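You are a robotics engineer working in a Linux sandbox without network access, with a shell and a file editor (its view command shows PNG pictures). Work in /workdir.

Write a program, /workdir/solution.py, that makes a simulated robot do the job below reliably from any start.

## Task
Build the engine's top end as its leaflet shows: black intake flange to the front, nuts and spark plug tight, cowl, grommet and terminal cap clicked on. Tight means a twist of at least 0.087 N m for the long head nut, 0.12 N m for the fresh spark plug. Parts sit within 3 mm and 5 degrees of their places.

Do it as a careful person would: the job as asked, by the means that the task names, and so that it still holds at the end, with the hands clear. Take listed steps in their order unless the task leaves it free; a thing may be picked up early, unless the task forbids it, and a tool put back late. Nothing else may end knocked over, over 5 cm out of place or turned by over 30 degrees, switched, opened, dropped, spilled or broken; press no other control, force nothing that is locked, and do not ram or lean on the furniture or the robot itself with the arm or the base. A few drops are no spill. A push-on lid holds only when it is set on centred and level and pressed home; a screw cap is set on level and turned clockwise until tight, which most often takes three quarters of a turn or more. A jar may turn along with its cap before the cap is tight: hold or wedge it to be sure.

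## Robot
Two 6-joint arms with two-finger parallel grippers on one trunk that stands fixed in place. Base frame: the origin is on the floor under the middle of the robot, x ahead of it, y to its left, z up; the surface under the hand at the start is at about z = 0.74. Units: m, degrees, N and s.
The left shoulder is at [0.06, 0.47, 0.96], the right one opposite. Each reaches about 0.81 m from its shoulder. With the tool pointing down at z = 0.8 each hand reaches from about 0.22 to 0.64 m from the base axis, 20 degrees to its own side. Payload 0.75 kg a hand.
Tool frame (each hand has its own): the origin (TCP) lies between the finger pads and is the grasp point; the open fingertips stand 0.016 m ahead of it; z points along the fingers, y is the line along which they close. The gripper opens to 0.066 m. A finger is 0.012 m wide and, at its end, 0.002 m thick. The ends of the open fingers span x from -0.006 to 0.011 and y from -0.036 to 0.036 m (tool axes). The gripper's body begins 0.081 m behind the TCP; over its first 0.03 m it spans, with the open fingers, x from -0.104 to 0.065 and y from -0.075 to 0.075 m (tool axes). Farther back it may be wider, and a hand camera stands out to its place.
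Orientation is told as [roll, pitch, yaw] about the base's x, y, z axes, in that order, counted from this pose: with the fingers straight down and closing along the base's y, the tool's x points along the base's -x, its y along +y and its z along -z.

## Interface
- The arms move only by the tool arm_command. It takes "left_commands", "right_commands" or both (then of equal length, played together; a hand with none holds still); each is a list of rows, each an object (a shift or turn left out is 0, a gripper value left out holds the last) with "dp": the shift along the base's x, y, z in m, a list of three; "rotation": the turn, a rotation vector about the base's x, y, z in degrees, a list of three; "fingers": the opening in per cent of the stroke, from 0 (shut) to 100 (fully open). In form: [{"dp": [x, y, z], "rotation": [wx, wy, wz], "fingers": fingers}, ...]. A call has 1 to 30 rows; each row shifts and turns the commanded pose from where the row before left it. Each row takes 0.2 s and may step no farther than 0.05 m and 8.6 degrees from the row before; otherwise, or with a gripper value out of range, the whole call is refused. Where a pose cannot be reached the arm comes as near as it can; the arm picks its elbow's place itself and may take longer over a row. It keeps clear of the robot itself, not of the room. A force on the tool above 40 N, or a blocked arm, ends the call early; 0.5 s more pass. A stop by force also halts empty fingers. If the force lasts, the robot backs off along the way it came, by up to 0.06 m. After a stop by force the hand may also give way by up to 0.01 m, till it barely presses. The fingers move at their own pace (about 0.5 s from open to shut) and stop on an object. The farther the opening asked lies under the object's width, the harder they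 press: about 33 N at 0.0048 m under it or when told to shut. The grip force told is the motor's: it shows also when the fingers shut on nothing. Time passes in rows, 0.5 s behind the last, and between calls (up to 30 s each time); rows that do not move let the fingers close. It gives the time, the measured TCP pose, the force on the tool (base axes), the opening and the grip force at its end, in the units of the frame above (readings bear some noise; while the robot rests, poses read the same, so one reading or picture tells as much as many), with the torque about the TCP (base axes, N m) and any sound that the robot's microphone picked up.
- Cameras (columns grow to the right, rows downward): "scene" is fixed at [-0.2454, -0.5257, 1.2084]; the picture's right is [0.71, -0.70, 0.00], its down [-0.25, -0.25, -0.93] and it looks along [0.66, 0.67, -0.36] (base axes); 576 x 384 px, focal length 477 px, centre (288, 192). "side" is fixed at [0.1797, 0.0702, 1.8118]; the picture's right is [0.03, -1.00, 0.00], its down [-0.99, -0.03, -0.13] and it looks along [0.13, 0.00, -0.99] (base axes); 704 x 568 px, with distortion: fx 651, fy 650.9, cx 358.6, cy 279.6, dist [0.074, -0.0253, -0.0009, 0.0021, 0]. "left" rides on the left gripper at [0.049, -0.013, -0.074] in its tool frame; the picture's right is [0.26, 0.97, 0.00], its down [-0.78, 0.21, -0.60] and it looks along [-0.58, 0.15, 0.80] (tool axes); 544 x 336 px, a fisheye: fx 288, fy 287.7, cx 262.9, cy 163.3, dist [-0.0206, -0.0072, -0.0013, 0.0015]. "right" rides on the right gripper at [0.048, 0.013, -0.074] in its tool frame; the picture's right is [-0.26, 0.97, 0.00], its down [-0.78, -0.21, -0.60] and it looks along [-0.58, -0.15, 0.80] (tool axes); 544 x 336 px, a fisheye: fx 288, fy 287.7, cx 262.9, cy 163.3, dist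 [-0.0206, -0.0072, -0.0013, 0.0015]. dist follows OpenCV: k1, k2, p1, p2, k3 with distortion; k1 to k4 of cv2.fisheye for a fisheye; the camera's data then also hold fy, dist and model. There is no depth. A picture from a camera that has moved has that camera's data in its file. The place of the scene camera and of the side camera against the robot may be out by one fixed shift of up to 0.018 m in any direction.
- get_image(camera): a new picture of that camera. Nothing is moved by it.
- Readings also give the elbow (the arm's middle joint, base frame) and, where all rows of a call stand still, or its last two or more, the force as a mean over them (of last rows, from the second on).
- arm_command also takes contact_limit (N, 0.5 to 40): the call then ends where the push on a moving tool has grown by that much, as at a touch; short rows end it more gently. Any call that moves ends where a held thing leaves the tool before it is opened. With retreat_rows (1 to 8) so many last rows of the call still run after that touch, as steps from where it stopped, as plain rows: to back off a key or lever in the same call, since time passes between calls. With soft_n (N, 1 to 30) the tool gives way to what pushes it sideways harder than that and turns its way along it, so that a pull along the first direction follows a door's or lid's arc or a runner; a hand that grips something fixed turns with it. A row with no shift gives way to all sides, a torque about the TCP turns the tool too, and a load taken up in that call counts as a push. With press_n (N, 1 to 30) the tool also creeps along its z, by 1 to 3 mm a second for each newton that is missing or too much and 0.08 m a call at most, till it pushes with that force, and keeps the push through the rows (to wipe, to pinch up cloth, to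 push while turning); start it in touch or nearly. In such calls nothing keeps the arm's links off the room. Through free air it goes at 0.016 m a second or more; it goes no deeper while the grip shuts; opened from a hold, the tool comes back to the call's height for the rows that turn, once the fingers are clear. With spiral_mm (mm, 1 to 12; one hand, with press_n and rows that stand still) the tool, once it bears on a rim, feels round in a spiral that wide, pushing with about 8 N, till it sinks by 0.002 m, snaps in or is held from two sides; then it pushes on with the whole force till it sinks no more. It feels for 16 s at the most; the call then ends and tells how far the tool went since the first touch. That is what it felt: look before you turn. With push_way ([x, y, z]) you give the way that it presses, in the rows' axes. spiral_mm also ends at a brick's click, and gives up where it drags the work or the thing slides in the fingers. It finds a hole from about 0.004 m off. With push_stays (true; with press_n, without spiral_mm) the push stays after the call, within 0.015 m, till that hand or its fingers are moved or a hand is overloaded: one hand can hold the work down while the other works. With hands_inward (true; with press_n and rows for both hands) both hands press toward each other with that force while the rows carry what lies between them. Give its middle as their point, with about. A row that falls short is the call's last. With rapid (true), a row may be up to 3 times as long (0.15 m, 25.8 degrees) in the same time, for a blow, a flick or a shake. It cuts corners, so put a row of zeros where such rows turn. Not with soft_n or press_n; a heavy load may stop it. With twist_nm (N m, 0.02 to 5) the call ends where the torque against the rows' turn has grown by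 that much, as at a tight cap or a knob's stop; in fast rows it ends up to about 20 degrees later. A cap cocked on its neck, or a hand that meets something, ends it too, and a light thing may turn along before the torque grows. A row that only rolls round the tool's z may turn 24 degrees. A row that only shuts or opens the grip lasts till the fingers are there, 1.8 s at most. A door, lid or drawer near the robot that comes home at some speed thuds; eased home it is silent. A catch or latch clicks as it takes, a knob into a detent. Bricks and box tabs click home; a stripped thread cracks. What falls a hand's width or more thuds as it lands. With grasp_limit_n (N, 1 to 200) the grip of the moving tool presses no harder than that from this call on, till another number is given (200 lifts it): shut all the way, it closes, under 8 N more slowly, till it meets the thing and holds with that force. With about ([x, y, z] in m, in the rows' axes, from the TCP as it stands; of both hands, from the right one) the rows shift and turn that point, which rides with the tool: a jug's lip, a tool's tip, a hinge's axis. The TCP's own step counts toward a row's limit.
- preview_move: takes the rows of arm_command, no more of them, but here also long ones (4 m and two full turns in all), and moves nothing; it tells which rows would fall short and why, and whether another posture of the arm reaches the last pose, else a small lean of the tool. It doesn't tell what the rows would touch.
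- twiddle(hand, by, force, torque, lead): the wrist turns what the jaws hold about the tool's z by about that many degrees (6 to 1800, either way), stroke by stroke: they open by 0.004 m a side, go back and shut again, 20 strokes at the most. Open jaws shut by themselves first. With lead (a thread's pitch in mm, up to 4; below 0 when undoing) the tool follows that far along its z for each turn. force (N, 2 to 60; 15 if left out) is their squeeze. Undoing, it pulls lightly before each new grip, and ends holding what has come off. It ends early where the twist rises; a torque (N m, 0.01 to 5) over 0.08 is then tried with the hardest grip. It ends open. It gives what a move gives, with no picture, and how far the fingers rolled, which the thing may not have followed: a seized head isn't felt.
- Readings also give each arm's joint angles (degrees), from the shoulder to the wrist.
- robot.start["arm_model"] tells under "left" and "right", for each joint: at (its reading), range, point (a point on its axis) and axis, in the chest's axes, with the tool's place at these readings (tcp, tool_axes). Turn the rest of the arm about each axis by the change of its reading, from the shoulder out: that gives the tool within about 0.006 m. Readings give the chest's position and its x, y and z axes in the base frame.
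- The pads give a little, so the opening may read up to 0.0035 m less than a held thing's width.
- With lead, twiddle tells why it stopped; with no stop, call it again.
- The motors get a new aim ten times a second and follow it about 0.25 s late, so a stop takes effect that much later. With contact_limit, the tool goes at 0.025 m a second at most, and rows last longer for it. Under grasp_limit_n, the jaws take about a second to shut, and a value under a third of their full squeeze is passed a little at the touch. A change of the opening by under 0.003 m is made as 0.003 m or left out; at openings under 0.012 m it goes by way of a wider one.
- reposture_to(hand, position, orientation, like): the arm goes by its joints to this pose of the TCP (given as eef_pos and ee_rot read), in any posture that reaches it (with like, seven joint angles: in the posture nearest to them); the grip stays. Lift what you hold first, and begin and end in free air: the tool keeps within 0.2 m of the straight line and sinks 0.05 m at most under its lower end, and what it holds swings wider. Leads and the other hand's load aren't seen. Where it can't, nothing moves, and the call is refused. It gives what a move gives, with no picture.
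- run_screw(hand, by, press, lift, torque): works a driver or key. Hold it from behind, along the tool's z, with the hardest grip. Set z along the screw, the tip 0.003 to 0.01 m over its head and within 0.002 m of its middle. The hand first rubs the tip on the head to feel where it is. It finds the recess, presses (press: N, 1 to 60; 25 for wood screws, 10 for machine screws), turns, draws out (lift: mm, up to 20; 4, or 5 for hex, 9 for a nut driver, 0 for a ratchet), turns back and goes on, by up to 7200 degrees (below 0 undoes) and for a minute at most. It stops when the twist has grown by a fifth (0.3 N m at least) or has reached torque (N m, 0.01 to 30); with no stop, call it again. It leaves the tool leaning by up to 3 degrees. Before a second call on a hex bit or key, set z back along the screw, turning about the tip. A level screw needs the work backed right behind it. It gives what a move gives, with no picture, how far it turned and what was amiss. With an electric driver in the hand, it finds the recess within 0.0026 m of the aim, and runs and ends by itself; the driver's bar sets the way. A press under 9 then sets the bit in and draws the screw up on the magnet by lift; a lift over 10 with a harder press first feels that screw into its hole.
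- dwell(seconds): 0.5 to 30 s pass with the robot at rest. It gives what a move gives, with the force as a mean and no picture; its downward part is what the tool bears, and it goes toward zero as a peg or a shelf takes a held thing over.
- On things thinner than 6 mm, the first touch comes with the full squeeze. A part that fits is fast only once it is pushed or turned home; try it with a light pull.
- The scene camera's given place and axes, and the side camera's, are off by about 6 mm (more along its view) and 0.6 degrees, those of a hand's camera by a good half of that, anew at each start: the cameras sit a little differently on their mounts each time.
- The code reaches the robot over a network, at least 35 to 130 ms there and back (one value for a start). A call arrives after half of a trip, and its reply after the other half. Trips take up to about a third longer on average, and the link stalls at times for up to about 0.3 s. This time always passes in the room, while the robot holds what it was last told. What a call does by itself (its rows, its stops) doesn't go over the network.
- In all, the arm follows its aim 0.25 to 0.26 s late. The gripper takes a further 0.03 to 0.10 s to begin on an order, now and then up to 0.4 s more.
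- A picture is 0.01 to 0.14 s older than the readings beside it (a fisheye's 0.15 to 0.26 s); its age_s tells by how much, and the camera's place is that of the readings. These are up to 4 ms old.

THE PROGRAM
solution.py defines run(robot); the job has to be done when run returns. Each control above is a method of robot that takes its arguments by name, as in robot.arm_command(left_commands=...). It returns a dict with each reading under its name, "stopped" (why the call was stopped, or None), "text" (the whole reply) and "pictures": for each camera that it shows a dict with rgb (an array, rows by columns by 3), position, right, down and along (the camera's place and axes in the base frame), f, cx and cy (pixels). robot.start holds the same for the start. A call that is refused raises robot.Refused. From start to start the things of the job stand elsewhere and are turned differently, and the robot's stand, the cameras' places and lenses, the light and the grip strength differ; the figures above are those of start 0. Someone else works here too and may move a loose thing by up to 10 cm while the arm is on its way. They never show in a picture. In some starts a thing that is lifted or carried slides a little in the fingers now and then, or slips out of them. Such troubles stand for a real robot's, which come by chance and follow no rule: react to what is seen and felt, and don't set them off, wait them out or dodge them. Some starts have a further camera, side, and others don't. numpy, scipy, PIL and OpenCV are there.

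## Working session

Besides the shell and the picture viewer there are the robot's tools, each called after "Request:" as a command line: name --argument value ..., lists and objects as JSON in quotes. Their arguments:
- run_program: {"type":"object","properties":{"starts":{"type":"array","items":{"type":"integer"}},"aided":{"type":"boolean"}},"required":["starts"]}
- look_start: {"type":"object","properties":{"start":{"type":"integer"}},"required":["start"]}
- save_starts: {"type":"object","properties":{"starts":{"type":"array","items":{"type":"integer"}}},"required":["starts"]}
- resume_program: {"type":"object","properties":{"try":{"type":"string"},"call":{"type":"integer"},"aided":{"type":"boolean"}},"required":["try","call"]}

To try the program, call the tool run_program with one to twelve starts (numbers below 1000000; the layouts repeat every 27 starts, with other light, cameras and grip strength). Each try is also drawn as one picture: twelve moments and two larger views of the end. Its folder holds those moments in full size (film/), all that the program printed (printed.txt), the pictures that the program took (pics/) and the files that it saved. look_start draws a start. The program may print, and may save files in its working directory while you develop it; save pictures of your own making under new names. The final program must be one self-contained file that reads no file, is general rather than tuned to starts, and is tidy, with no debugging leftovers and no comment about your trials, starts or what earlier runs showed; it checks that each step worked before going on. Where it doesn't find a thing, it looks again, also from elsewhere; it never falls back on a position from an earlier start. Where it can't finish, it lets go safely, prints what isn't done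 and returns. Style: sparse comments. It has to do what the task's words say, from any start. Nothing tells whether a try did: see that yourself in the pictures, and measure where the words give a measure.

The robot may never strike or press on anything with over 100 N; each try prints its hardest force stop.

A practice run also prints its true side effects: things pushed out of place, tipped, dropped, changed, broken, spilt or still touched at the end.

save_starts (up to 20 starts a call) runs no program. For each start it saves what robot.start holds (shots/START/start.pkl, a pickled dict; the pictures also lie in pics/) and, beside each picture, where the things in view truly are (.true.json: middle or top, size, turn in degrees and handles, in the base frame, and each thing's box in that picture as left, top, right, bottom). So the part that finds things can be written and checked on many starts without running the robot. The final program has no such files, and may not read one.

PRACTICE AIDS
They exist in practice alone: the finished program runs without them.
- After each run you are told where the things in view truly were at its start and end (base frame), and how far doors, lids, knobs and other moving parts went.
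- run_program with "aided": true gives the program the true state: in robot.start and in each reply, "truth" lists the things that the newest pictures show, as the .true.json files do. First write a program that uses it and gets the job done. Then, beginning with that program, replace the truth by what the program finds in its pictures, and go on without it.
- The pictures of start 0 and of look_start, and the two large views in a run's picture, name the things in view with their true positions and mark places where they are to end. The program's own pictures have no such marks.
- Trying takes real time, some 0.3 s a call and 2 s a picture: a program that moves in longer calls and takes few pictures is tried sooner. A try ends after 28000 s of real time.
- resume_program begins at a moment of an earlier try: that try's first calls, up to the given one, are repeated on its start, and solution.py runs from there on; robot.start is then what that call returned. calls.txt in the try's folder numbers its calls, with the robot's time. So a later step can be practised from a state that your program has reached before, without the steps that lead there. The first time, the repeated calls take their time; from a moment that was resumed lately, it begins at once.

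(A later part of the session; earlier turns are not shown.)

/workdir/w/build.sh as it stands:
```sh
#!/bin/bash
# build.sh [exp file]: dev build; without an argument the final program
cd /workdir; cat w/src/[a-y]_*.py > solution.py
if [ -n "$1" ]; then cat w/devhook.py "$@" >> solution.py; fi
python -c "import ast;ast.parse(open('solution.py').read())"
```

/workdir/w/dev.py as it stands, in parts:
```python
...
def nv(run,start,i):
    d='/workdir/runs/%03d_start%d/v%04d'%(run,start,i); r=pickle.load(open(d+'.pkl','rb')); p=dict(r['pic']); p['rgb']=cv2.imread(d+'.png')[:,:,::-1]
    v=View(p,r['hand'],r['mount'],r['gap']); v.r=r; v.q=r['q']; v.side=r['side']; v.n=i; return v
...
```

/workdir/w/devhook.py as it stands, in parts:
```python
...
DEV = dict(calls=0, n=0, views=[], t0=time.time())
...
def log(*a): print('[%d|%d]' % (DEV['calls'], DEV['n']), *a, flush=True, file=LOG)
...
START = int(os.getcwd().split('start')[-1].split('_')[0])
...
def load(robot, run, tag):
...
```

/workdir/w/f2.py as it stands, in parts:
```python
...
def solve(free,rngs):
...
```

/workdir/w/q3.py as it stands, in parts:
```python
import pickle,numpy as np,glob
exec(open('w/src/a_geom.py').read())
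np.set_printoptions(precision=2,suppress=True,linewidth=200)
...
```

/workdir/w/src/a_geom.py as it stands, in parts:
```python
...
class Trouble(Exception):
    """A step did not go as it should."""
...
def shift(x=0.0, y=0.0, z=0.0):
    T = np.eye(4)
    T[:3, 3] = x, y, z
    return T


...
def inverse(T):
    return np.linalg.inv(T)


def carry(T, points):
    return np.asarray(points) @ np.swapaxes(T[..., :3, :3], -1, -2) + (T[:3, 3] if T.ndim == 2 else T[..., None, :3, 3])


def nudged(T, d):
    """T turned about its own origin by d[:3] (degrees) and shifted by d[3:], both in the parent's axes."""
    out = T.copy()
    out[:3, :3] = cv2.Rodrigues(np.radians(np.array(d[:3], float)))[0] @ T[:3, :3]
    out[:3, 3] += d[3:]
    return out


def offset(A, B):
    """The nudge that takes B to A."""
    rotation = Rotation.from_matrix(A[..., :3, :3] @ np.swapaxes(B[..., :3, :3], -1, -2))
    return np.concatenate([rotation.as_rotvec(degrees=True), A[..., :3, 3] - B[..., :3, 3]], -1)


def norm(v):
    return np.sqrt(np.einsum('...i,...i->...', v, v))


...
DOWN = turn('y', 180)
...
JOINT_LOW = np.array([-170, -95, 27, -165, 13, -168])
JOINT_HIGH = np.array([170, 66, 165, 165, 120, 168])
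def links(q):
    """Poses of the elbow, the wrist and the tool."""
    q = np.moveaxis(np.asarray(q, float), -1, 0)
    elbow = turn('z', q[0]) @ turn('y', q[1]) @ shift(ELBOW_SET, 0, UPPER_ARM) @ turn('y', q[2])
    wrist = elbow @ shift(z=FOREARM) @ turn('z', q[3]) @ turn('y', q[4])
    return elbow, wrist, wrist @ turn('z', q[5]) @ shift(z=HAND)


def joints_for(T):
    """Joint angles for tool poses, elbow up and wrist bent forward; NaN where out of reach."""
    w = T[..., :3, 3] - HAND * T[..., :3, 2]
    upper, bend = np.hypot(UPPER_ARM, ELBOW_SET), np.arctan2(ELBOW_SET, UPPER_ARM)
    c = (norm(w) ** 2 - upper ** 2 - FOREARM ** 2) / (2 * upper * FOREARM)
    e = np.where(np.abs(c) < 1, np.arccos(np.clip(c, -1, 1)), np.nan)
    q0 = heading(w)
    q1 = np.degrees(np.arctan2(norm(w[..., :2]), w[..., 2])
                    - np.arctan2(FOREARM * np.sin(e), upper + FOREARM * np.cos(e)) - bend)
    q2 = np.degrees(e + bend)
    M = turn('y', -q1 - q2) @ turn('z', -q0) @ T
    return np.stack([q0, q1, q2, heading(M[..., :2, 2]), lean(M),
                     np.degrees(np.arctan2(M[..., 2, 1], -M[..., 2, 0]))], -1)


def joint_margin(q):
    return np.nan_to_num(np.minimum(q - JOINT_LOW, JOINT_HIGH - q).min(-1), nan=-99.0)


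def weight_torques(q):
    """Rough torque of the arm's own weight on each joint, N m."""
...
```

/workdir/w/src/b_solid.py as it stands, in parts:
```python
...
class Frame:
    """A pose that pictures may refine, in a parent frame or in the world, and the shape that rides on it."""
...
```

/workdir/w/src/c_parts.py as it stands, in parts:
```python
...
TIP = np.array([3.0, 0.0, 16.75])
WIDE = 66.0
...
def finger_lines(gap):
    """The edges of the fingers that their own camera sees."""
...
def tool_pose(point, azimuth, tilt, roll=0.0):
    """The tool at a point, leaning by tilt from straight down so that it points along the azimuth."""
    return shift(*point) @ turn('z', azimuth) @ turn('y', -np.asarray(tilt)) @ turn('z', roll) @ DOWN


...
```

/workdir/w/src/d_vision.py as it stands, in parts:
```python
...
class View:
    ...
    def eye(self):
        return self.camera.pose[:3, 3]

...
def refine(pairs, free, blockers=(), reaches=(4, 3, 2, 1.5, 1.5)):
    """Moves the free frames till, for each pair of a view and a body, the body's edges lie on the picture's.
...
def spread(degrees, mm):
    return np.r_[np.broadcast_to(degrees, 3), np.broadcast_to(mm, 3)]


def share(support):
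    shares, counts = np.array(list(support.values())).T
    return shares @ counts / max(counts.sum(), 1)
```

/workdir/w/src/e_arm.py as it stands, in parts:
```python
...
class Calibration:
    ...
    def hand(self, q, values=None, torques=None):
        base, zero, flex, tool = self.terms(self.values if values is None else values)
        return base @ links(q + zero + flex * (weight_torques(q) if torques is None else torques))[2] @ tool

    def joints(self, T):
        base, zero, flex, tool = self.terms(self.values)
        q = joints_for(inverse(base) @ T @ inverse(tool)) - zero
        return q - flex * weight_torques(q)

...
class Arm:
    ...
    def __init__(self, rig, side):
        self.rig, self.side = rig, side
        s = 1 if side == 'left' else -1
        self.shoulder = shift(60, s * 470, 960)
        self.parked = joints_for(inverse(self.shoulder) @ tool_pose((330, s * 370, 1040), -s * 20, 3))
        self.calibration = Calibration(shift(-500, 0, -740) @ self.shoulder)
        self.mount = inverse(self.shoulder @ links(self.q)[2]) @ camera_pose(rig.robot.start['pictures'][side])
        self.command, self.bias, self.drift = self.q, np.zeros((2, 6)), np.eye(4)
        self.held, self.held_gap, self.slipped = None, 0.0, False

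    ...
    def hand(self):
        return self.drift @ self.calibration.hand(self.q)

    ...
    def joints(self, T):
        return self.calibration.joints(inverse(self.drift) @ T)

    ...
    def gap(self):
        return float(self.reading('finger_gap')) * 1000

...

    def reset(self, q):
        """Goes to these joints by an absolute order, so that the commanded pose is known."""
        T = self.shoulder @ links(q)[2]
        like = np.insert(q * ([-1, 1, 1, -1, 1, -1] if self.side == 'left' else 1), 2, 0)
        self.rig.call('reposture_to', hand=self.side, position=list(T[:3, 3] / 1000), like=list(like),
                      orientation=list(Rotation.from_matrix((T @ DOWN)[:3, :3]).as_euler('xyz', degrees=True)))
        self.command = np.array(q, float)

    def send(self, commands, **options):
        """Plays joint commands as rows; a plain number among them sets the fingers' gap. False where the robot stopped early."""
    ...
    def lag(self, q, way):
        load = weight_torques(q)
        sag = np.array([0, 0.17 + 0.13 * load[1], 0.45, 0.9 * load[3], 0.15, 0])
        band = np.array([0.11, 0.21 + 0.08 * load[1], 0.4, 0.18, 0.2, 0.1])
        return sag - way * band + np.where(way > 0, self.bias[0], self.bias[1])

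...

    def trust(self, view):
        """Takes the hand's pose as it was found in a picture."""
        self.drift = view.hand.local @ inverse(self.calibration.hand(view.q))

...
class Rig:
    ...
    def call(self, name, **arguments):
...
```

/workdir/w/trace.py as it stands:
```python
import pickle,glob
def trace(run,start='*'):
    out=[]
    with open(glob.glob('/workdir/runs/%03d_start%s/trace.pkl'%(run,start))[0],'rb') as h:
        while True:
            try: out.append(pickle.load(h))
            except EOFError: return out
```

View /workdir/w/m.png

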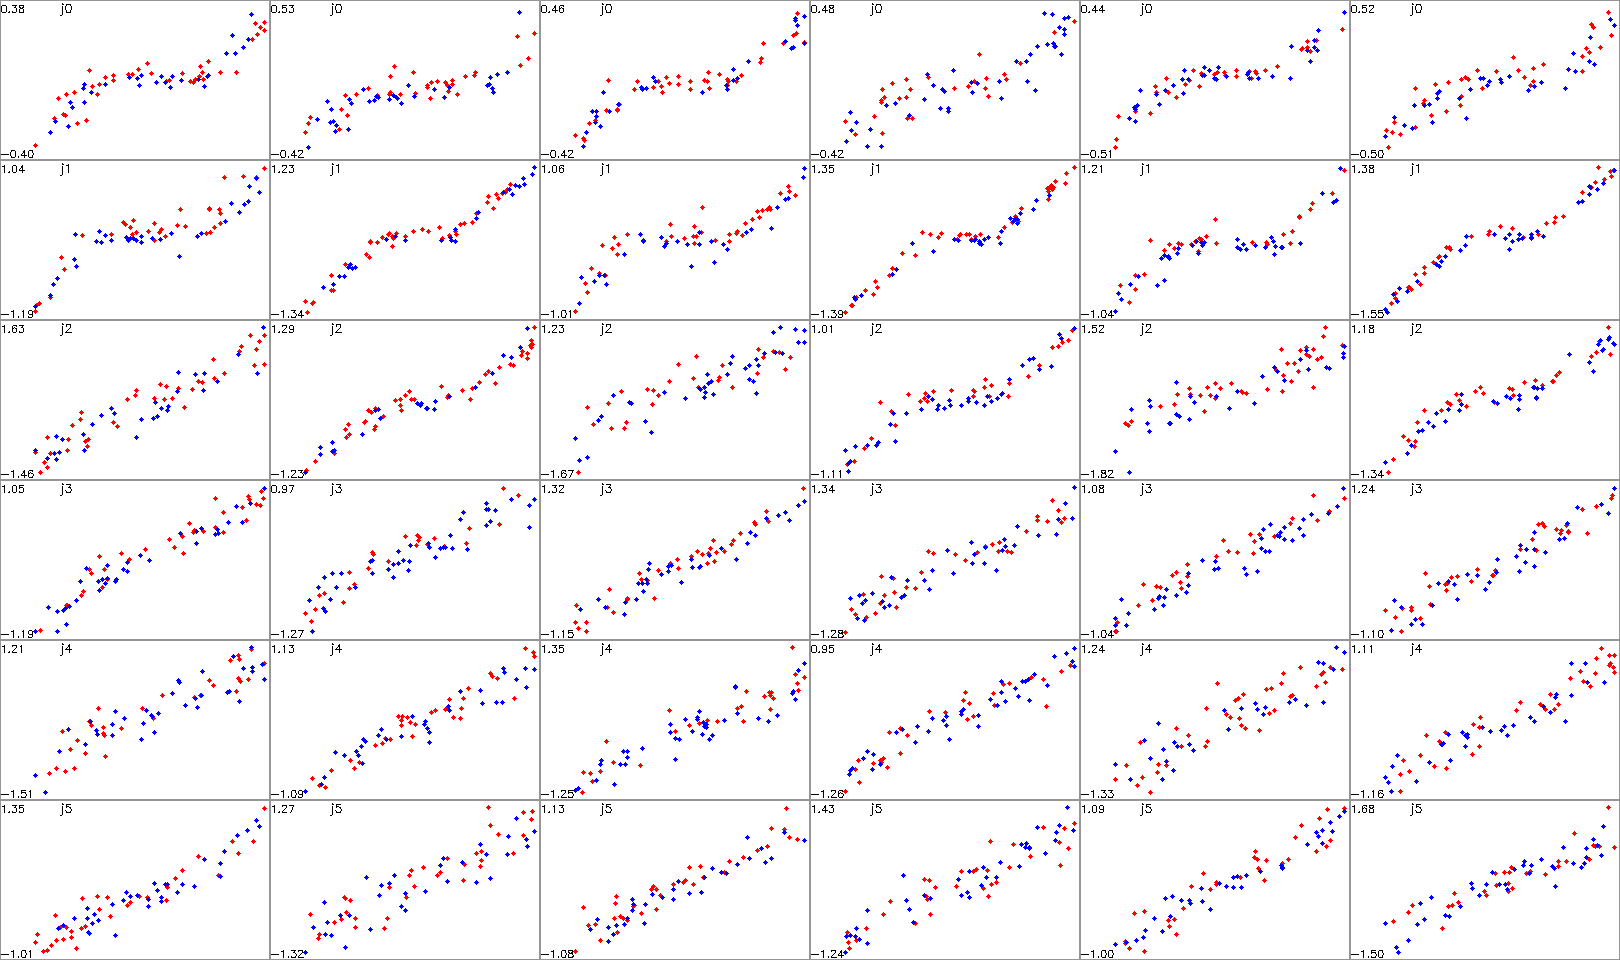

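```bash
cd /workdir; cat > w/r7.py <<'E'
exec(open('w/dev.py').read())
out=pickle.load(open('runs/043_start135/out.pkl','rb'))
S=pickle.load(open('runs/037_start135/c144.state','rb')); mount=S['arms'][1]['mount']
for s,name in enumerate(('j5','j0','j4')):
    L=out[name]; R=[]
    for i in range(32):
        v=nv(43,135,32*s+i); hand=Frame(np.eye(4)); cam=Frame(mount,parent=hand); v.camera=cam; v.clear[3:-3,3:-3]=True
        sup,_=refine([(v,Frame(np.eye(4),finger_lines(v.gap),hand))],{cam:(mount,spread(.5,.01))},reaches=(3,2,1.5,1.5,1.5))
        R.append(np.r_[offset(cam.local,mount)[:3],share(sup)])
    R=np.array(R); print(name,R.std(0).round(3)*10); print(R[::3,:3].T)
E
python w/r7.py; ls runs/043_start135 | head -8; ls runs/043_start135/pics | head
```

```text
j5 [0.04 0.02 0.03 0.14]
[[-0.03 -0.03 -0.02 -0.03 -0.02 -0.02 -0.02 -0.02 -0.03 -0.02 -0.02]
 [-0.06 -0.05 -0.06 -0.05 -0.06 -0.05 -0.06 -0.05 -0.06 -0.06 -0.05]
 [ 0.03  0.03  0.03  0.03  0.03  0.03  0.03  0.03  0.03  0.03  0.03]]
j0 [0.05 0.04 0.03 0.14]
[[-0.02 -0.02 -0.03 -0.03 -0.03 -0.03 -0.02 -0.04 -0.03 -0.02 -0.02]
 [-0.06 -0.05 -0.05 -0.06 -0.06 -0.05 -0.04 -0.05 -0.05 -0.05 -0.06]
 [ 0.03  0.04  0.03  0.04  0.03  0.03  0.03  0.03  0.03  0.03  0.03]]
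j4 [0.09 0.04 0.04 0.15]
[[-0.03 -0.04 -0.02 -0.03 -0.03 -0.01 -0.02 -0.02 -0.03 -0.01 -0.04]
 [-0.05 -0.06 -0.06 -0.05 -0.06 -0.05 -0.06 -0.05 -0.06 -0.05 -0.06]
 [ 0.03  0.04  0.03  0.03  0.04  0.03  0.03  0.03  0.04  0.03  0.03]]
calls.txt
film
film.png
log.txt
out.pkl
pics
printed.txt
solution.py
000_left.json
000_left.png
000_right.json
000_right.png
000_scene.json
000_scene.png
000_side.json
000_side.png
008_right.json
008_right.png
```

```bash
cd /workdir; cat > w/y9.py <<'E'


def run(robot):
    rig = Rig(robot); out = {}; rng = np.random.default_rng(START)
    for arm in rig.arms: arm.reset(arm.parked)
    arm = rig.arms[START % 2]; s = 1 if arm.side == 'left' else -1
    p, az, tilt = (((470, 0, 920), -s * 20, 25), ((330, s * 230, 850), -s * 70, 10))[START % 2]
    q0 = joints_for(inverse(arm.shoulder) @ tool_pose(np.add(p, [0, 0, 40]), az, tilt))
    for i in range(18):
        for mode in ('j1', 'j1 centred', 'j1 row', 'j1 centred row', 'straight', 'straight row', 'twice'):
            way = rng.choice([-1, 1], 6); way[1] = 1; q = q0 + rng.normal(0, .3, 6)
            a = q - way * np.array([.5, 1.5, 1, 1, 1, 1]); arm.reset(a - arm.lag(a, -way)); arm.reset(q - arm.lag(q, way)); c = arm.command.copy()
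            if 'centred' in mode:
                c = np.where(np.arange(6) == 1, c - .3, arm.q - arm.lag(q, 0)); arm.reset(c)
            q1 = arm.q
            if 'j1' in mode:
                goal = q1 + [0, .7, 0, 0, 0, 0]; c[1] = (goal - arm.lag(goal, 1))[1]
            elif 'straight' in mode:
                goal = joints_for(shift(z=-6) @ links(q1)[2]); c = goal - arm.lag(goal, np.sign(goal - q1) * (abs(goal - q1) > .04))
            else: goal = q1
            arm.send([c]) if 'row' in mode else arm.reset(c)
            out.setdefault(mode, []).append((q1, goal, arm.q, q))
    arm.reset(arm.parked); pickle.dump(out, open('out.pkl', 'wb'))
E
w/build.sh w/y9.py
```

```text
(no output)
```

Request:
run_program --starts '[135,136]' --aided true

```text
start 135: the program ran to its end; ended at 341 s after 417 calls; force stops 0; side effects: none; picture: runs/046_start135/film.png
truly, at the start (base frame, m): base gasket middle [0.305, 0.3, 0.756], turned -90.0 degrees; cylinder barrel middle [0.309, 0.404, 0.764], turned -166.0 degrees; copper head gasket middle [0.304, 0.21, 0.756], turned -88.0 degrees; cylinder head middle [0.531, 0.213, 0.754], turned 114.0 degrees; head washer middle [0.281, -0.141, 0.747], turned -85.0 degrees; head washer middle [0.285, -0.173, 0.756], turned -90.0 degrees; head washer middle [0.284, -0.205, 0.747], turned -88.0 degrees; head washer middle [0.285, -0.251, 0.751], turned -88.0 degrees; long head nut middle [0.427, -0.07, 0.748], turned -81.0 degrees; long head nut middle [0.264, -0.065, 0.748], turned -127.0 degrees; long head nut middle [0.351, -0.142, 0.748], turned -102.0 degrees; long head nut middle [0.319, -0.155, 0.748], turned -92.0 degrees; fresh spark plug middle [0.415, -0.12, 0.767], turned -90.0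 degrees; red cowl middle [0.45, -0.223, 0.761], turned 48.0 degrees; cowl grommet middle [0.507, -0.106, 0.747], turned -97.0 degrees; terminal cap middle [0.56, -0.138, 0.756], turned -68.0 degrees
truly, at the end (base frame, m): base gasket middle [0.305, 0.3, 0.756], turned -90.0 degrees; cylinder barrel middle [0.309, 0.404, 0.764], turned -166.0 degrees; copper head gasket middle [0.304, 0.21, 0.756], turned -88.0 degrees; cylinder head middle [0.531, 0.213, 0.754], turned 114.0 degrees; head washer middle [0.281, -0.141, 0.747], turned -85.0 degrees; head washer middle [0.285, -0.173, 0.756], turned -90.0 degrees; head washer middle [0.284, -0.205, 0.747], turned -88.0 degrees; head washer middle [0.285, -0.251, 0.751], turned -88.0 degrees; long head nut middle [0.427, -0.07, 0.748], turned -81.0 degrees; long head nut middle [0.264, -0.065, 0.748], turned -127.0 degrees; long head nut middle [0.351, -0.142, 0.748], turned -102.0 degrees; long head nut middle [0.319, -0.155, 0.748], turned -92.0 degrees; fresh spark plug middle [0.415, -0.12, 0.767], turned -90.0 degrees; red cowl middle [0.45, -0.223, 0.761], turned 48.0 degrees; cowl grommet middle [0.507, -0.106, 0.747], turned -97.0 degrees; terminal cap middle [0.56, -0.138, 0.756], turned -68.0 degrees

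start 136: the program ran to its end; ended at 336 s after 417 calls; force stops 0; side effects: none; picture: runs/046_start136/film.png
truly, at the start (base frame, m): base gasket middle [0.305, 0.3, 0.756], turned -90.0 degrees; cylinder barrel middle [0.407, 0.168, 0.764], turned 163.0 degrees; copper head gasket middle [0.305, 0.21, 0.756], turned -90.0 degrees; cylinder head middle [0.418, 0.285, 0.754], turned -75.0 degrees; head washer middle [0.285, -0.129, 0.756], turned -90.0 degrees; head washer middle [0.282, -0.188, 0.747], turned -92.0 degrees; head washer middle [0.285, -0.217, 0.756], turned -90.0 degrees; head washer middle [0.285, -0.261, 0.756], turned -90.0 degrees; long head nut middle [0.366, -0.06, 0.745], turned -141.0 degrees; long head nut middle [0.341, -0.101, 0.748], turned -62.0 degrees; long head nut middle [0.349, -0.183, 0.748], turned -114.0 degrees; long head nut middle [0.354, -0.273, 0.745], turned 169.0 degrees; fresh spark plug middle [0.415, -0.12, 0.767], turned -90.0 degrees; red cowl middle [0.433, -0.194, 0.761], turned -93.0 degrees; cowl grommet middle [0.5, -0.08, 0.747], turned -88.0 degrees; terminal cap middle [0.463, -0.262, 0.756], turned -69.0 degrees
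truly, at the end (base frame, m): base gasket middle [0.305, 0.3, 0.756], turned -90.0 degrees; cylinder barrel middle [0.407, 0.168, 0.764], turned 163.0 degrees; copper head gasket middle [0.305, 0.21, 0.756], turned -90.0 degrees; cylinder head middle [0.418, 0.285, 0.754], turned -75.0 degrees; head washer middle [0.285, -0.129, 0.756], turned -90.0 degrees; head washer middle [0.282, -0.188, 0.747], turned -92.0 degrees; head washer middle [0.285, -0.217, 0.756], turned -90.0 degrees; head washer middle [0.285, -0.261, 0.756], turned -90.0 degrees; long head nut middle [0.366, -0.06, 0.745], turned -141.0 degrees; long head nut middle [0.341, -0.101, 0.748], turned -62.0 degrees; long head nut middle [0.349, -0.183, 0.748], turned -114.0 degrees; long head nut middle [0.354, -0.273, 0.745], turned 169.0 degrees; fresh spark plug middle [0.415, -0.12, 0.767], turned -90.0 degrees; red cowl middle [0.433, -0.194, 0.761], turned -93.0 degrees; cowl grommet middle [0.5, -0.08, 0.747], turned -88.0 degrees; terminal cap middle [0.463, -0.262, 0.756], turned -69.0 degrees
```

```bash
cd /workdir; cat > w/r8.py <<'E'
exec(open('w/dev.py').read())
for s in 135,136:
  out=pickle.load(open('runs/046_start%d/out.pkl'%s,'rb'))
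  for k,L in out.items():
    L=np.array(L); e=carry(links(L[:,2])[2],[TIP])[:,0]-carry(links(L[:,1])[2],[TIP])[:,0]; d=L[:,2]-L[:,1]
    print(s,'%-15s'%k,'tip mean',e.mean(0),'sd',e.std(0),'joint mean',d.mean(0),'sd',d.std(0))
out=pickle.load(open('runs/044_start136/out.pkl','rb')); L=np.concatenate(list(out.values())); e=offset(links(L[:,1])[2],links(L[:,0])[2]); e-=e.mean(0)
print(np.corrcoef(e.T)); print('kurt',(e**4).mean(0)/e.var(0)**2, 'max',abs(e).max(0))
E
python w/r8.py
```

```text
135 j1              tip mean [0.14 0.47 0.38] sd [0.92 0.83 0.68] joint mean [ 0.05 -0.03 -0.04 -0.02 -0.03  0.08] sd [0.12 0.09 0.21 0.24 0.27 0.3 ]
135 j1 centred      tip mean [0.03 0.32 0.45] sd [0.37 0.49 0.54] joint mean [ 0.01 -0.08  0.02  0.07 -0.06 -0.05] sd [0.04 0.07 0.05 0.18 0.11 0.22]
135 j1 row          tip mean [0.17 0.23 0.27] sd [0.99 0.72 0.87] joint mean [ 0.05 -0.04  0.   -0.09 -0.07  0.05] sd [0.12 0.08 0.17 0.24 0.24 0.31]
135 j1 centred row  tip mean [0.36 0.36 0.42] sd [0.44 0.4  0.6 ] joint mean [-0.01 -0.05 -0.    0.07 -0.1  -0.05] sd [0.02 0.1  0.05 0.11 0.13 0.17]
135 straight        tip mean [0.58 0.19 0.48] sd [0.26 0.33 0.22] joint mean [-0.02 -0.06 -0.01 -0.02 -0.1   0.1 ] sd [0.04 0.07 0.1  0.1  0.16 0.12]
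135 straight row    tip mean [0.6  0.25 0.77] sd [0.61 0.41 0.46] joint mean [-0.01 -0.09 -0.03 -0.03 -0.07  0.08] sd [0.06 0.1  0.13 0.14 0.13 0.15]
135 twice           tip mean [ 0.11  0.05 -0.43] sd [0.46 0.47 0.43] joint mean [-0.02  0.09 -0.03  0.03 -0.02 -0.04] sd [0.05 0.09 0.13 0.15 0.13 0.18]
136 j1              tip mean [ 0.14 -0.33  1.03] sd [1.09 0.75 2.27] joint mean [-0.01 -0.13  0.1   0.03 -0.18 -0.09] sd [0.06 0.2  0.46 0.21 0.36 0.18]
136 j1 centred      tip mean [ 0.4  -0.13  0.36] sd [0.46 0.75 1.77] joint mean [ 0.   -0.05  0.08  0.08 -0.17 -0.01] sd [0.02 0.13 0.09 0.12 0.23 0.07]
136 j1 row          tip mean [-0.19 -0.13  1.04] sd [0.89 1.1  2.4 ] joint mean [-0.03 -0.17  0.14  0.02 -0.11  0.07] sd [0.06 0.18 0.34 0.24 0.38 0.19]
136 j1 centred row  tip mean [0.19 0.1  0.82] sd [0.46 0.58 1.89] joint mean [ 0.   -0.14  0.14  0.06 -0.13 -0.04] sd [0.03 0.23 0.27 0.12 0.28 0.12]
136 straight        tip mean [0.62 0.22 1.33] sd [0.43 0.4  1.63] joint mean [ 0.    0.08 -0.37  0.14  0.29  0.18] sd [0.03 0.1  0.29 0.12 0.25 0.06]
136 straight row    tip mean [0.42 0.08 1.27] sd [0.39 0.37 1.38] joint mean [-0.01  0.08 -0.37  0.12  0.29  0.18] sd [0.03 0.08 0.31 0.11 0.26 0.14]
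136 twice           tip mean [-0.2   0.09 -0.85] sd [0.33 0.64 1.15] joint mean [-0.    0.08 -0.02 -0.02  0.06  0.03] sd [0.03 0.1  0.07 0.1  0.16 0.09]
[[ 1.   -0.34 -0.11  0.2  -0.2   0.49]
 [-0.34  1.   -0.02  0.08 -0.12 -0.53]
 [-0.11 -0.02  1.    0.01 -0.02  0.06]
 [ 0.2   0.08  0.01  1.   -0.31  0.02]
 [-0.2  -0.12 -0.02 -0.31  1.    0.14]
 [ 0.49 -0.53  0.06  0.02  0.14  1.  ]]
kurt [2.24 2.63 2.58 2.54 2.63 5.28] max [0.35 0.37 0.29 0.59 0.77 2.02]
```

```bash
cd /workdir; cp -r w/src w/src_old1; python - <<'E'
import re
p='w/src/a_geom.py'; s=open(p).read()
s=s.replace('''elbow up and wrist bent forward; NaN where out of reach."""''','''elbow up and wrist bent forward; the arm is stretched where they are out of reach."""''')
s=s.replace("e = np.where(np.abs(c) < 1, np.arccos(np.clip(c, -1, 1)), np.nan)","e = np.arccos(np.clip(c, -1, 1))")
s=s.replace("return np.nan_to_num(np.minimum(q - JOINT_LOW, JOINT_HIGH - q).min(-1), nan=-99.0)","return np.minimum(q - JOINT_LOW, JOINT_HIGH - q).min(-1)")
open(p,'w').write(s)
p='w/src/e_arm.py'; s=open(p).read()
a=s.index("    def reset(self, q):"); b=s.index("    def trust(self, view):")
s=s[:a]+'''    def reach(self, T):
        q = self.joints(T)
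        if joint_margin(q).min() < -6:
            raise Trouble(f'the {self.side} arm cannot reach that far')
        return q

    def jacobian(self, q, point):
        """How a point of the hand moves for a degree of each joint."""
        points = carry(self.calibration.hand(q + 0.01 * np.eye(7, 6)), [point])[:, 0]
        return (points[:6] - points[6]).T / 0.01

    def finished(self, reply, command):
        """False where the robot stopped early."""
        self.command = self.q if reply['stopped'] else np.array(command, float)
        if self.held and (self.gap < 0.4 * self.held_gap or 'left the tool' in str(reply['stopped'])):
            self.slipped = True
            raise Trouble(f'the {self.held.kind.name} slipped from the fingers')
        return not reply['stopped']

    def order(self, command):
        """Commands the joints outright. Rows add up their errors; this does not."""
        T = self.shoulder @ links(command)[2]
        like = np.insert(command * ([-1, 1, 1, -1, 1, -1] if self.side == 'left' else 1), 2, 0)
        angles = Rotation.from_matrix((T @ DOWN)[:3, :3]).as_euler('xyz', degrees=True)
        reply = self.rig.call('reposture_to', hand=self.side, position=list(T[:3, 3] / 1000), orientation=list(angles), like=list(like))
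        return self.finished(reply, command)

    def play(self, steps, **options):
        """Plays joint commands as rows; a plain number among them sets the fingers' gap."""
        rows, last = [], self.command
        for step in steps:
            if np.ndim(step):
                d = offset(links(step)[2], links(last)[2])
                count = int(max(norm(d[:3]) / 8.5, norm(d[3:]) / 48)) + 1
                rows += [dict(dp=list(d[3:] / 1000 / count), rotation=list(d[:3] / count))] * count
                last = step
            else:
                rows.append(dict(fingers=float(np.clip(step / WIDE * 100, 0, 100))))
        return self.finished(self.rig.call('arm_command', **{self.side + '_commands': rows}, **options), last)

    def command_for(self, q, start):
        """The command that takes the joints from start to q."""
        load, way = weight_torques(q), np.clip((q - start) / self.SOFT, -1, 1)
        sag = np.array([0, 0.12 + 0.138 * load[1], 0.46, 0.9 * load[3], 0.07, 0])
        band = np.array([0.12, 0.2 + 0.09 * load[1], 0.46, 0.22, 0.26, 0.2])
        return q - sag + way * band - self.bias
    SOFT = 0.2
    IDLE = 0.2

    def move(self, q):
        if not self.order(self.command_for(q, self.q)):
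            raise Trouble(f'the {self.side} arm was stopped on its way')

    def follow(self, path, **options):
        """Moves the joints through these readings in one sweep, with gaps among them as in play."""
        last, steps = self.q, []
        for step in path:
            steps.append(self.command_for(step, last) if np.ndim(step) else step)
            last = step if np.ndim(step) else last
        return self.play(steps, **options)

    def step(self, T, learn=0.0):
        """One short move to T. The coarse first joint stays put where the others can make up for it."""
        q = self.reach(T)
        rest = self.q[0] - q[0]
        if abs(rest) < self.IDLE:
            J = self.jacobian(q, self.held.local[:3, 3] if self.held else TIP)
            q = q + rest * np.r_[1, -np.linalg.solve(J[:, 1:].T @ J[:, 1:] + 0.1 * np.eye(5), J[:, 1:].T @ J[:, 0])]
        self.move(q)
        self.bias[1:] = np.clip(self.bias + learn * (self.q - q), -0.5, 0.5)[1:]

    def steer(self, T):
        """Goes straight to T, after a first short step that takes up the slack of the joints."""
        start = self.hand
        d = offset(T, start)
        length = max(norm(d[3:]), 2 * norm(d[:3]))
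        for part in [2.5 / length] * (length > 7) + list(np.linspace(0, 1, int(length / 30) + 2)[1:]):
            self.step(nudged(start, d * part))

    def hover(self, T, tolerance=0.6, tries=5):
        """Comes down to T in free air, again and again till it knows how the joints trail on that way."""
        point = self.held.local[:3, 3] if self.held else TIP
        for k in range(tries):
            self.step(shift(z=6) @ T)
            self.step(T, learn=1 / (k + 1.6))
            miss = carry(self.hand, point) - carry(T, point)
            if norm(miss[:2]) < tolerance and abs(miss[2]) < 2.5 * tolerance:
                break

    def fingers(self, gap, force=None):
        self.play([gap, gap], **({} if force is None else dict(grasp_limit_n=force)))

    def shove(self, point, force):
        """Adds this force at a point of the hand to what the soft joints press with."""
        return self.play([self.command + self.GIVE * np.degrees(force @ self.jacobian(self.q, point)) / 1000])

    def relax(self):
        """Stops pressing on whatever the hand touches."""
        self.move(self.q)

'''+s[b:]
s=s.replace("self.q, np.zeros((2, 6)), np.eye(4)","self.q, np.zeros(6), np.eye(4)").replace("[2.5 / length] * (length > 7)","[2.5 / length] * bool(length > 7)")
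open(p,'w').write(s)
E
cat > w/z1.py <<'E'


def tip(arm): return carry(arm.hand, TIP)
def run(robot):
    rig = Rig(robot); rng = np.random.default_rng(START); out = {}
    for arm in rig.arms: arm.order(arm.parked); log(rig.reply['time_s'])
    Ks = [(.2, .2, 1), (.2, .2, 5), (.04, .2, 5), (.4, .2, 5), (.2, 0, 5), (.2, .2, -3)]
    arm = rig.arms[START % 2]; s = 1 if arm.side == 'left' else -1
    p, az, tilt = (((460, 0, 940), -s * 48, 25), ((330, s * 230, 880), -s * 40, 10), ((560, 0, 950), -s * 40, 38))[START // 2 % 3]
    for i in range(12):
        T = shift(-500, 0, -740) @ tool_pose(np.add(p, rng.normal(0, 6, 3)), az + rng.normal(0, 20), tilt); Z = lambda z: shift(z=z) @ T
        for K in Ks:
            arm.bias[:] = 0; arm.SOFT, arm.IDLE = K[:2]; n = DEV['calls']
            arm.move(arm.joints(Z(22)) + rng.normal(0, 3, 6) * [1, .3, 0, 1, 1, 1] + [0, -2, 3, 0, 0, 0]); log(rig.reply['time_s'])
            arm.hover(Z(0), .6 if K[2] > 0 else 0, abs(K[2])); h = tip(arm) - carry(Z(0), TIP)
            arm.step(Z(-6))
            out.setdefault(K, []).append((DEV['calls'] - n, h, tip(arm) - carry(Z(-6), TIP), arm.q[2]))
    arm.order(arm.parked); pickle.dump(out, open('out.pkl', 'wb'))
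E
w/build.sh w/z1.py
```

```text
(no output)
```

Request:
run_program --starts '[138,141,142]' --aided true

```text
start 138: the program ran to its end; ended at 369 s after 437 calls; force stops 0; side effects: none; picture: runs/047_start138/film.png
truly, at the start (base frame, m): base gasket middle [0.305, 0.3, 0.756], turned -90.0 degrees; cylinder barrel middle [0.408, 0.139, 0.764], turned -94.0 degrees; copper head gasket middle [0.305, 0.21, 0.756], turned -90.0 degrees; cylinder head middle [0.503, 0.331, 0.754], turned -72.0 degrees; head washer middle [0.285, -0.129, 0.756], turned -90.0 degrees; head washer middle [0.285, -0.173, 0.756], turned -90.0 degrees; head washer middle [0.284, -0.23, 0.747], turned -76.0 degrees; head washer middle [0.285, -0.261, 0.756], turned -90.0 degrees; long head nut middle [0.369, -0.14, 0.748], turned -85.0 degrees; long head nut middle [0.349, -0.182, 0.745], turned 177.0 degrees; long head nut middle [0.424, -0.178, 0.748], turned -92.0 degrees; long head nut middle [0.225, -0.141, 0.748], turned -91.0 degrees; fresh spark plug middle [0.415, -0.12, 0.767], turned -90.0 degrees; red cowl middle [0.445, -0.248, 0.761], turned -81.0 degrees; cowl grommet middle [0.537, -0.063, 0.747], turned -108.0 degrees; terminal cap middle [0.63, -0.148, 0.749], turned 27.0 degrees
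truly, at the end (base frame, m): base gasket middle [0.305, 0.3, 0.756], turned -90.0 degrees; cylinder barrel middle [0.408, 0.139, 0.764], turned -94.0 degrees; copper head gasket middle [0.305, 0.21, 0.756], turned -90.0 degrees; cylinder head middle [0.503, 0.331, 0.754], turned -72.0 degrees; head washer middle [0.285, -0.129, 0.756], turned -90.0 degrees; head washer middle [0.285, -0.173, 0.756], turned -90.0 degrees; head washer middle [0.284, -0.23, 0.747], turned -76.0 degrees; head washer middle [0.285, -0.261, 0.756], turned -90.0 degrees; long head nut middle [0.369, -0.14, 0.748], turned -85.0 degrees; long head nut middle [0.349, -0.182, 0.745], turned 177.0 degrees; long head nut middle [0.424, -0.178, 0.748], turned -92.0 degrees; long head nut middle [0.225, -0.141, 0.748], turned -91.0 degrees; fresh spark plug middle [0.415, -0.12, 0.767], turned -90.0 degrees; red cowl middle [0.445, -0.248, 0.761], turned -81.0 degrees; cowl grommet middle [0.537, -0.063, 0.747], turned -108.0 degrees; terminal cap middle [0.63, -0.148, 0.749], turned 27.0 degrees

start 141: the program ran to its end; ended at 362 s after 435 calls; force stops 0; side effects: none; picture: runs/047_start141/film.png
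truly, at the start (base frame, m): base gasket middle [0.306, 0.257, 0.756], turned -88.0 degrees; cylinder barrel middle [0.534, 0.265, 0.764], turned -66.0 degrees; copper head gasket middle [0.305, 0.16, 0.756], turned -90.0 degrees; cylinder head middle [0.424, 0.289, 0.754], turned 166.0 degrees; head washer middle [0.285, -0.179, 0.756], turned -90.0 degrees; head washer middle [0.288, -0.21, 0.747], turned -88.0 degrees; head washer middle [0.286, -0.252, 0.747], turned -89.0 degrees; head washer middle [0.285, -0.296, 0.747], turned -77.0 degrees; long head nut middle [0.233, -0.061, 0.748], turned -127.0 degrees; long head nut middle [0.33, -0.17, 0.748], turned -79.0 degrees; long head nut middle [0.365, -0.179, 0.748], turned -85.0 degrees; long head nut middle [0.335, -0.29, 0.745], turned -144.0 degrees; fresh spark plug middle [0.415, -0.17, 0.767], turned -90.0 degrees; red cowl middle [0.416, -0.27, 0.761], turned -142.0 degrees; cowl grommet middle [0.527, -0.171, 0.747], turned -83.0 degrees; terminal cap middle [0.553, -0.264, 0.756], turned -97.0 degrees
truly, at the end (base frame, m): base gasket middle [0.306, 0.257, 0.756], turned -88.0 degrees; cylinder barrel middle [0.534, 0.265, 0.764], turned -66.0 degrees; copper head gasket middle [0.305, 0.16, 0.756], turned -90.0 degrees; cylinder head middle [0.424, 0.289, 0.754], turned 166.0 degrees; head washer middle [0.285, -0.179, 0.756], turned -90.0 degrees; head washer middle [0.288, -0.21, 0.747], turned -88.0 degrees; head washer middle [0.286, -0.252, 0.747], turned -89.0 degrees; head washer middle [0.285, -0.296, 0.747], turned -77.0 degrees; long head nut middle [0.233, -0.061, 0.748], turned -127.0 degrees; long head nut middle [0.33, -0.17, 0.748], turned -79.0 degrees; long head nut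 middle [0.365, -0.179, 0.748], turned -85.0 degrees; long head nut middle [0.335, -0.29, 0.745], turned -144.0 degrees; fresh spark plug middle [0.415, -0.17, 0.767], turned -90.0 degrees; red cowl middle [0.416, -0.27, 0.761], turned -142.0 degrees; cowl grommet middle [0.527, -0.171, 0.747], turned -83.0 degrees; terminal cap middle [0.553, -0.264, 0.756], turned -97.0 degrees

start 142: the program crashed; ended at 83 s after 93 calls; force stops 0; side effects: none; picture: runs/047_start142/film.png
truly, at the start (base frame, m): base gasket middle [0.403, 0.196, 0.756], turned -94.0 degrees; cylinder barrel middle [0.596, 0.061, 0.764], turned -140.0 degrees; copper head gasket middle [0.405, 0.11, 0.756], turned -90.0 degrees; cylinder head middle [0.55, 0.219, 0.754], turned 139.0 degrees; head washer middle [0.385, -0.229, 0.756], turned -90.0 degrees; head washer middle [0.382, -0.287, 0.747], turned -90.0 degrees; head washer middle [0.383, -0.326, 0.752], turned -89.0 degrees; head washer middle [0.385, -0.361, 0.756], turned -90.0 degrees; long head nut middle [0.449, -0.215, 0.745], turned -132.0 degrees; long head nut middle [0.344, -0.21, 0.748], turned -87.0 degrees; long head nut middle [0.439, -0.288, 0.748], turned -110.0 degrees; long head nut middle [0.476, -0.258, 0.748], turned -95.0 degrees; fresh spark plug middle [0.515, -0.22, 0.767], turned -90.0 degrees; red cowl middle [0.544, -0.314, 0.761], turned 2.0 degrees; cowl grommet middle [0.631, -0.183, 0.747], turned -55.0 degrees; terminal cap middle [0.672, -0.286, 0.756], turned -55.0 degrees
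truly, at the end (base frame, m): base gasket middle [0.403, 0.196, 0.756], turned -94.0 degrees; cylinder barrel middle [0.596, 0.061, 0.764], turned -140.0 degrees; copper head gasket middle [0.405, 0.11, 0.756], turned -90.0 degrees; cylinder head middle [0.55, 0.219, 0.754], turned 139.0 degrees; head washer middle [0.385, -0.229, 0.756], turned -90.0 degrees; head washer middle [0.382, -0.287, 0.747], turned -90.0 degrees; head washer middle [0.383, -0.326, 0.752], turned -89.0 degrees; head washer middle [0.385, -0.361, 0.756], turned -90.0 degrees; long head nut middle [0.449, -0.215, 0.745], turned -132.0 degrees; long head nut middle [0.344, -0.21, 0.748], turned -87.0 degrees; long head nut middle [0.439, -0.288, 0.748], turned -110.0 degrees; long head nut middle [0.476, -0.258, 0.748], turned -95.0 degrees; fresh spark plug middle [0.515, -0.22, 0.767], turned -90.0 degrees; red cowl middle [0.544, -0.314, 0.761], turned 2.0 degrees; cowl grommet middle [0.631, -0.183, 0.747], turned -55.0 degrees; terminal cap middle [0.672, -0.286, 0.756], turned -55.0 degrees
Traceback (most recent call last):
  File "solution.py", line 2118, in run
    arm.hover(Z(0), .6 if K[2] > 0 else 0, abs(K[2])); h = tip(arm) - carry(Z(0), TIP)
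    ~~~~~~~~~^^^^^^^^^^^^^^^^^^^^^^^^^^^^^^^^^^^^^^^^
  File "solution.py", line 843, in hover
    self.step(shift(z=6) @ T)
    ~~~~~~~~~^^^^^^^^^^^^^^^^
  File "solution.py", line 823, in step
    q = self.reach(T)
  File "solution.py", line 763, in reach
    raise Trouble(f'the {self.side} arm cannot reach that far')
<run_path>.Trouble: the left arm cannot reach that far
```

```bash
cd /workdir; cat > w/r9.py <<'E'
exec(open('w/dev.py').read())
for f in sorted(glob.glob('runs/%03d_start*/out.pkl'%int(sys.argv[1]))):
  out=pickle.load(open(f,'rb'))
  for k,L in out.items():
    n,h,e,q=map(np.array,zip(*L)); r=norm(e[:,:2])
    print(f[14:17],k,'calls %.1f j2 %.0f'%(n.mean(),q.mean()),'hover rms %.2f'%np.sqrt((h[:,:2]**2).sum(1).mean()),'end rms %.2f max %.2f'%(np.sqrt((r**2).mean()),r.max()),'mean',e.mean(0),'z sd %.1f'%e[:,2].std())
E
python w/r9.py 47; head -4 runs/047_start138/log.txt
```

```text
138 (0.2, 0.2, 1) calls 4.0 j2 57 hover rms 0.71 end rms 0.76 max 1.69 mean [-0.01  0.16 -0.6 ] z sd 0.9
138 (0.2, 0.2, 5) calls 5.5 j2 57 hover rms 0.34 end rms 0.57 max 1.22 mean [-0.11  0.17 -0.86] z sd 2.1
138 (0.04, 0.2, 5) calls 5.8 j2 57 hover rms 0.36 end rms 0.64 max 1.01 mean [-0.06  0.13 -0.4 ] z sd 0.7
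138 (0.4, 0.2, 5) calls 7.3 j2 57 hover rms 0.42 end rms 0.55 max 1.03 mean [0.05 0.23 0.33] z sd 1.2
138 (0.2, 0, 5) calls 5.5 j2 57 hover rms 0.40 end rms 1.00 max 1.85 mean [-0.24  0.24 -0.79] z sd 1.1
138 (0.2, 0.2, -3) calls 8.0 j2 57 hover rms 0.75 end rms 0.67 max 1.15 mean [-0.05  0.08  0.33] z sd 1.4
141 (0.2, 0.2, 1) calls 4.0 j2 121 hover rms 0.94 end rms 0.61 max 1.55 mean [-0.02  0.16 -0.09] z sd 0.2
141 (0.2, 0.2, 5) calls 5.5 j2 121 hover rms 0.45 end rms 0.52 max 1.06 mean [-0.04 -0.06 -0.12] z sd 0.3
141 (0.04, 0.2, 5) calls 6.0 j2 121 hover rms 0.46 end rms 0.60 max 1.07 mean [-0.21  0.06 -0.18] z sd 0.3
141 (0.4, 0.2, 5) calls 6.3 j2 121 hover rms 0.42 end rms 0.77 max 1.26 mean [ 0.05 -0.2  -0.14] z sd 0.5
141 (0.2, 0, 5) calls 6.2 j2 122 hover rms 0.42 end rms 0.57 max 1.31 mean [ 0.   -0.2  -0.16] z sd 0.3
141 (0.2, 0.2, -3) calls 8.0 j2 122 hover rms 0.39 end rms 0.59 max 0.91 mean [-0.06 -0.1  -0.24] z sd 0.5
[1|0] 1.6
[2|0] 3.1
[3|0] 4.9
[7|0] 8.2
```

```bash
cd /workdir; cat > w/r10.py <<'E'
exec(open('w/dev.py').read()); exec(open('w/trace.py').read())
out=pickle.load(open('runs/047_start138/out.pkl','rb'))
for k,L in out.items(): print(k,np.array([l[2][2] for l in L]).round(1))
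T=trace(47,138); n=2
for i in range(12):
    for k,L in out.items():
        n+=L[i][0]
        if abs(L[i][2][2])>3:
            for a,b in zip(T[n-L[i][0]:n],T[n-L[i][0]+1:n+1]): print(a['q'],a['q']-b['before'],a['hand'][:3,3],a['force'])
            print()
E
python w/r10.py
```

```text
(0.2, 0.2, 1) [-1.8 -0.1 -0.6 -2.  -0.4 -0.4 -1.1 -0.7 -0.9  0.1  1.6 -1. ]
(0.2, 0.2, 5) [-0.7 -1.3  2.6 -0.5  2.6 -1.  -0.2 -0.3 -1.1 -5.5 -3.4 -1.6]
(0.04, 0.2, 5) [ 0.2 -0.2 -0.5  0.3 -1.7 -0.5 -1.3  0.2 -1.3 -0.5  0.2  0.2]
(0.4, 0.2, 5) [ 1.7  0.9 -0.4 -2.   1.   0.9  0.9 -1.7  1.7  0.7 -0.5  0.6]
(0.2, 0, 5) [-1.4 -0.9 -0.3 -0.2 -3.2 -0.6  0.3 -1.4 -1.9  0.   1.4 -1.3]
(0.2, 0.2, -3) [-0.8  0.4 -0.6 -1.   3.5 -0.1 -0.7  0.5  1.  -1.5  2.7  0.4]
[-53.38  36.47  55.64  -5.36  64.13  14.87] [-0.5   1.9   1.26 -0.03 -0.43 -0.2 ] [-91.7 -26.8 232.8] [ 0.8 -1.6 -1.5]
[-46.29  38.49  55.08  -5.89  62.07  13.59] [0.53 0.37 0.92 0.02 0.34 0.43] [-28.   12.8 218.1] [-3.9  4.1 -0.4]
[-47.03  38.5   56.12  -5.37  60.8   13.12] [ 0.03  0.87  0.11  0.16  0.12 -0.25] [-32.4   8.5 212.7] [ 2.2 -1.   2. ]
[-47.03  38.81  57.25  -5.91  59.87  13.97] [-0.14  0.4   0.4   0.3   0.1  -0.05] [-34.3   8.4 203.3] [-2.5  2.2  0.4]

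[-50.38  36.18  54.95  -4.23  64.26  16.12] [-0.18  2.3   0.58 -0.13  0.2  -0.32] [-62.3  -7.  240. ] [-0.1 -0.7 -2.6]
[-46.63  38.55  54.98  -5.63  62.36  13.34] [0.19 0.43 0.1  0.28 0.63 0.17] [-30.6  11.3 217.6] [-0.4 -0.2  0.5]
[-47.02  38.56  56.01  -5.59  61.1   13.33] [ 0.04  1.22 -0.01  0.2   0.42 -0.3 ] [-33.2   8.5 212.4] [ 2.9 -1.8  1.7]
[-47.    38.68  55.28  -5.3   61.86  13.61] [ 0.02  2.11  1.12 -0.03 -0.32  0.11] [-32.4   9.  214.8] [-0.1 -0.1 -2.3]
[-47.03  38.64  56.15  -5.53  60.88  13.4 ] [-0.03  1.99  0.12  0.26  0.27 -0.06] [-33.    8.4 211. ] [ 5.2 -5.9  0.4]
[-47.03  38.49  54.94  -5.31  62.29  13.36] [ 0.    2.32  0.83 -0.1   0.06 -0.1 ] [-32.8   8.9 218.5] [ 0.5 -1.7 -2.2]
[-47.01  38.58  55.97  -5.38  60.98  13.41] [ 0.02  1.03 -0.01  0.2   0.33 -0.33] [-32.3   8.6 212.6] [ 2.2 -1.4  1.2]
[-47.01  38.51  56.64  -5.43  60.17  13.85] [ 0.    0.59 -0.25  0.3   0.54 -0.1 ] [-32.2   8.5 210. ] [ 0.8 -1.2  1.4]

[-43.45  35.95  54.77  -7.24  60.78  21.69] [ 0.16  2.18  0.68  0.11  0.2  -0.31] [ -5.3  27.9 250. ] [-0.4  0.7 -2.2]
[-46.59  38.92  54.53  -8.35  62.54  19.61] [-0.13  0.3   0.26  0.19 -0.2   0.11] [-35.6   5.1 217.4] [-0.5 -0.4  0.5]
[-46.35  39.03  55.49  -8.46  61.71  20.02] [-0.13  0.52 -0.21 -0.12  0.53 -0.06] [-34.3   7.2 211.1] [0.4 0.1 1.5]
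[-46.37  38.99  55.21  -8.14  62.35  19.53] [-0.02  1.68  1.24 -0.18 -0.26  0.11] [-34.6   8.4 212.3] [-0.4  2.1 -1.4]
[-46.33  39.05  56.04  -8.11  61.11  19.86] [ 0.05  0.88  0.22  0.14  0.07 -0.14] [-33.3   8.3 207.8] [0.3 0.9 0.3]
[-46.33  39.    54.51  -8.31  63.    19.47] [-0.01  1.8   0.67  0.15  0.23 -0.01] [-34.5   7.9 216. ] [-1.4  1.1 -1.7]
[-46.37  39.01  55.49  -8.14  61.73  19.93] [-0.04  0.87 -0.19  0.21  0.52 -0.07] [-33.8   7.8 211.1] [ 1.7 -1.5  0.9]
[-46.37  39.05  54.56  -7.73  62.71  19.09] [-0.    1.63  0.67  0.45  0.02 -0.33] [-33.    8.4 215.3] [-2.4  2.  -1.6]
[-46.36  38.98  55.54  -8.09  61.59  19.74] [ 0.02  1.06 -0.21  0.39  0.46 -0.24] [-33.4   7.8 211.3] [ 2.4 -1.8  1.9]
[-46.36  39.    54.74  -8.23  62.63  19.62] [ 0.    1.42  0.82  0.09 -0.05  0.02] [-34.2   7.7 214.9] [-0.4  0.1 -0.3]
[-46.33  39.03  55.55  -8.28  61.58  19.77] [ 0.02  0.89 -0.23  0.07  0.46 -0.24] [-33.6   7.6 210.7] [ 1.5 -1.8  1.1]
[-46.36  39.58  56.82  -8.31  60.5   19.9 ] [-0.03  0.69  0.12  0.32  0.41 -0.3 ] [-34.6   8.5 198. ] [-3.9  3.1 -0.3]

[-54.47  42.39  47.1   16.11  69.95 -44.77] [-0.16  2.31  0.79  0.11  0.16  0.  ] [-39.5  -1.3 224.5] [ 0.5 -1.2 -2.4]
[-54.85  43.56  48.06  17.72  70.36 -45.18] [ 0.15  0.17  0.7  -0.16 -0.46  0.1 ] [-41.    2.7 206.9] [-1.2  0.8  0.1]
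[-54.83  43.94  48.62  17.36  69.45 -45.3 ] [ 0.02  0.51  0.21 -0.09  0.21  0.33] [-41.4   1.2 199.8] [ 0.7 -2.1  1.1]
[-54.85  43.76  46.91  17.12  70.94 -44.8 ] [-0.02  2.48  0.6  -0.25  0.05  0.16] [-41.3   0.3 210.8] [ 0.5 -0.8 -2.5]
[-54.84  43.75  47.79  17.68  69.97 -45.67] [ 0.01  1.36 -0.48 -0.24  0.65  0.04] [-39.9   0.9 206.9] [ 4.  -2.7  0.2]
[-54.84  43.63  47.71  17.34  70.29 -45.05] [ 0.    1.5   1.17  0.11 -0.44 -0.18] [-41.1   1.  208. ] [-0.9  1.3 -2.1]
[-54.83  43.67  48.4   17.34  69.52 -45.25] [ 0.01  0.65 -0.11 -0.27  0.36  0.37] [-41.1   0.7 204. ] [ 0.6 -1.7  1.5]
[-54.86  43.72  50.3   17.62  67.86 -45.82] [-0.02  0.37  0.8  -0.2  -0.29  0.2 ] [-41.7   1.5 193.5] [ 1.3 -2.4  0.9]
```

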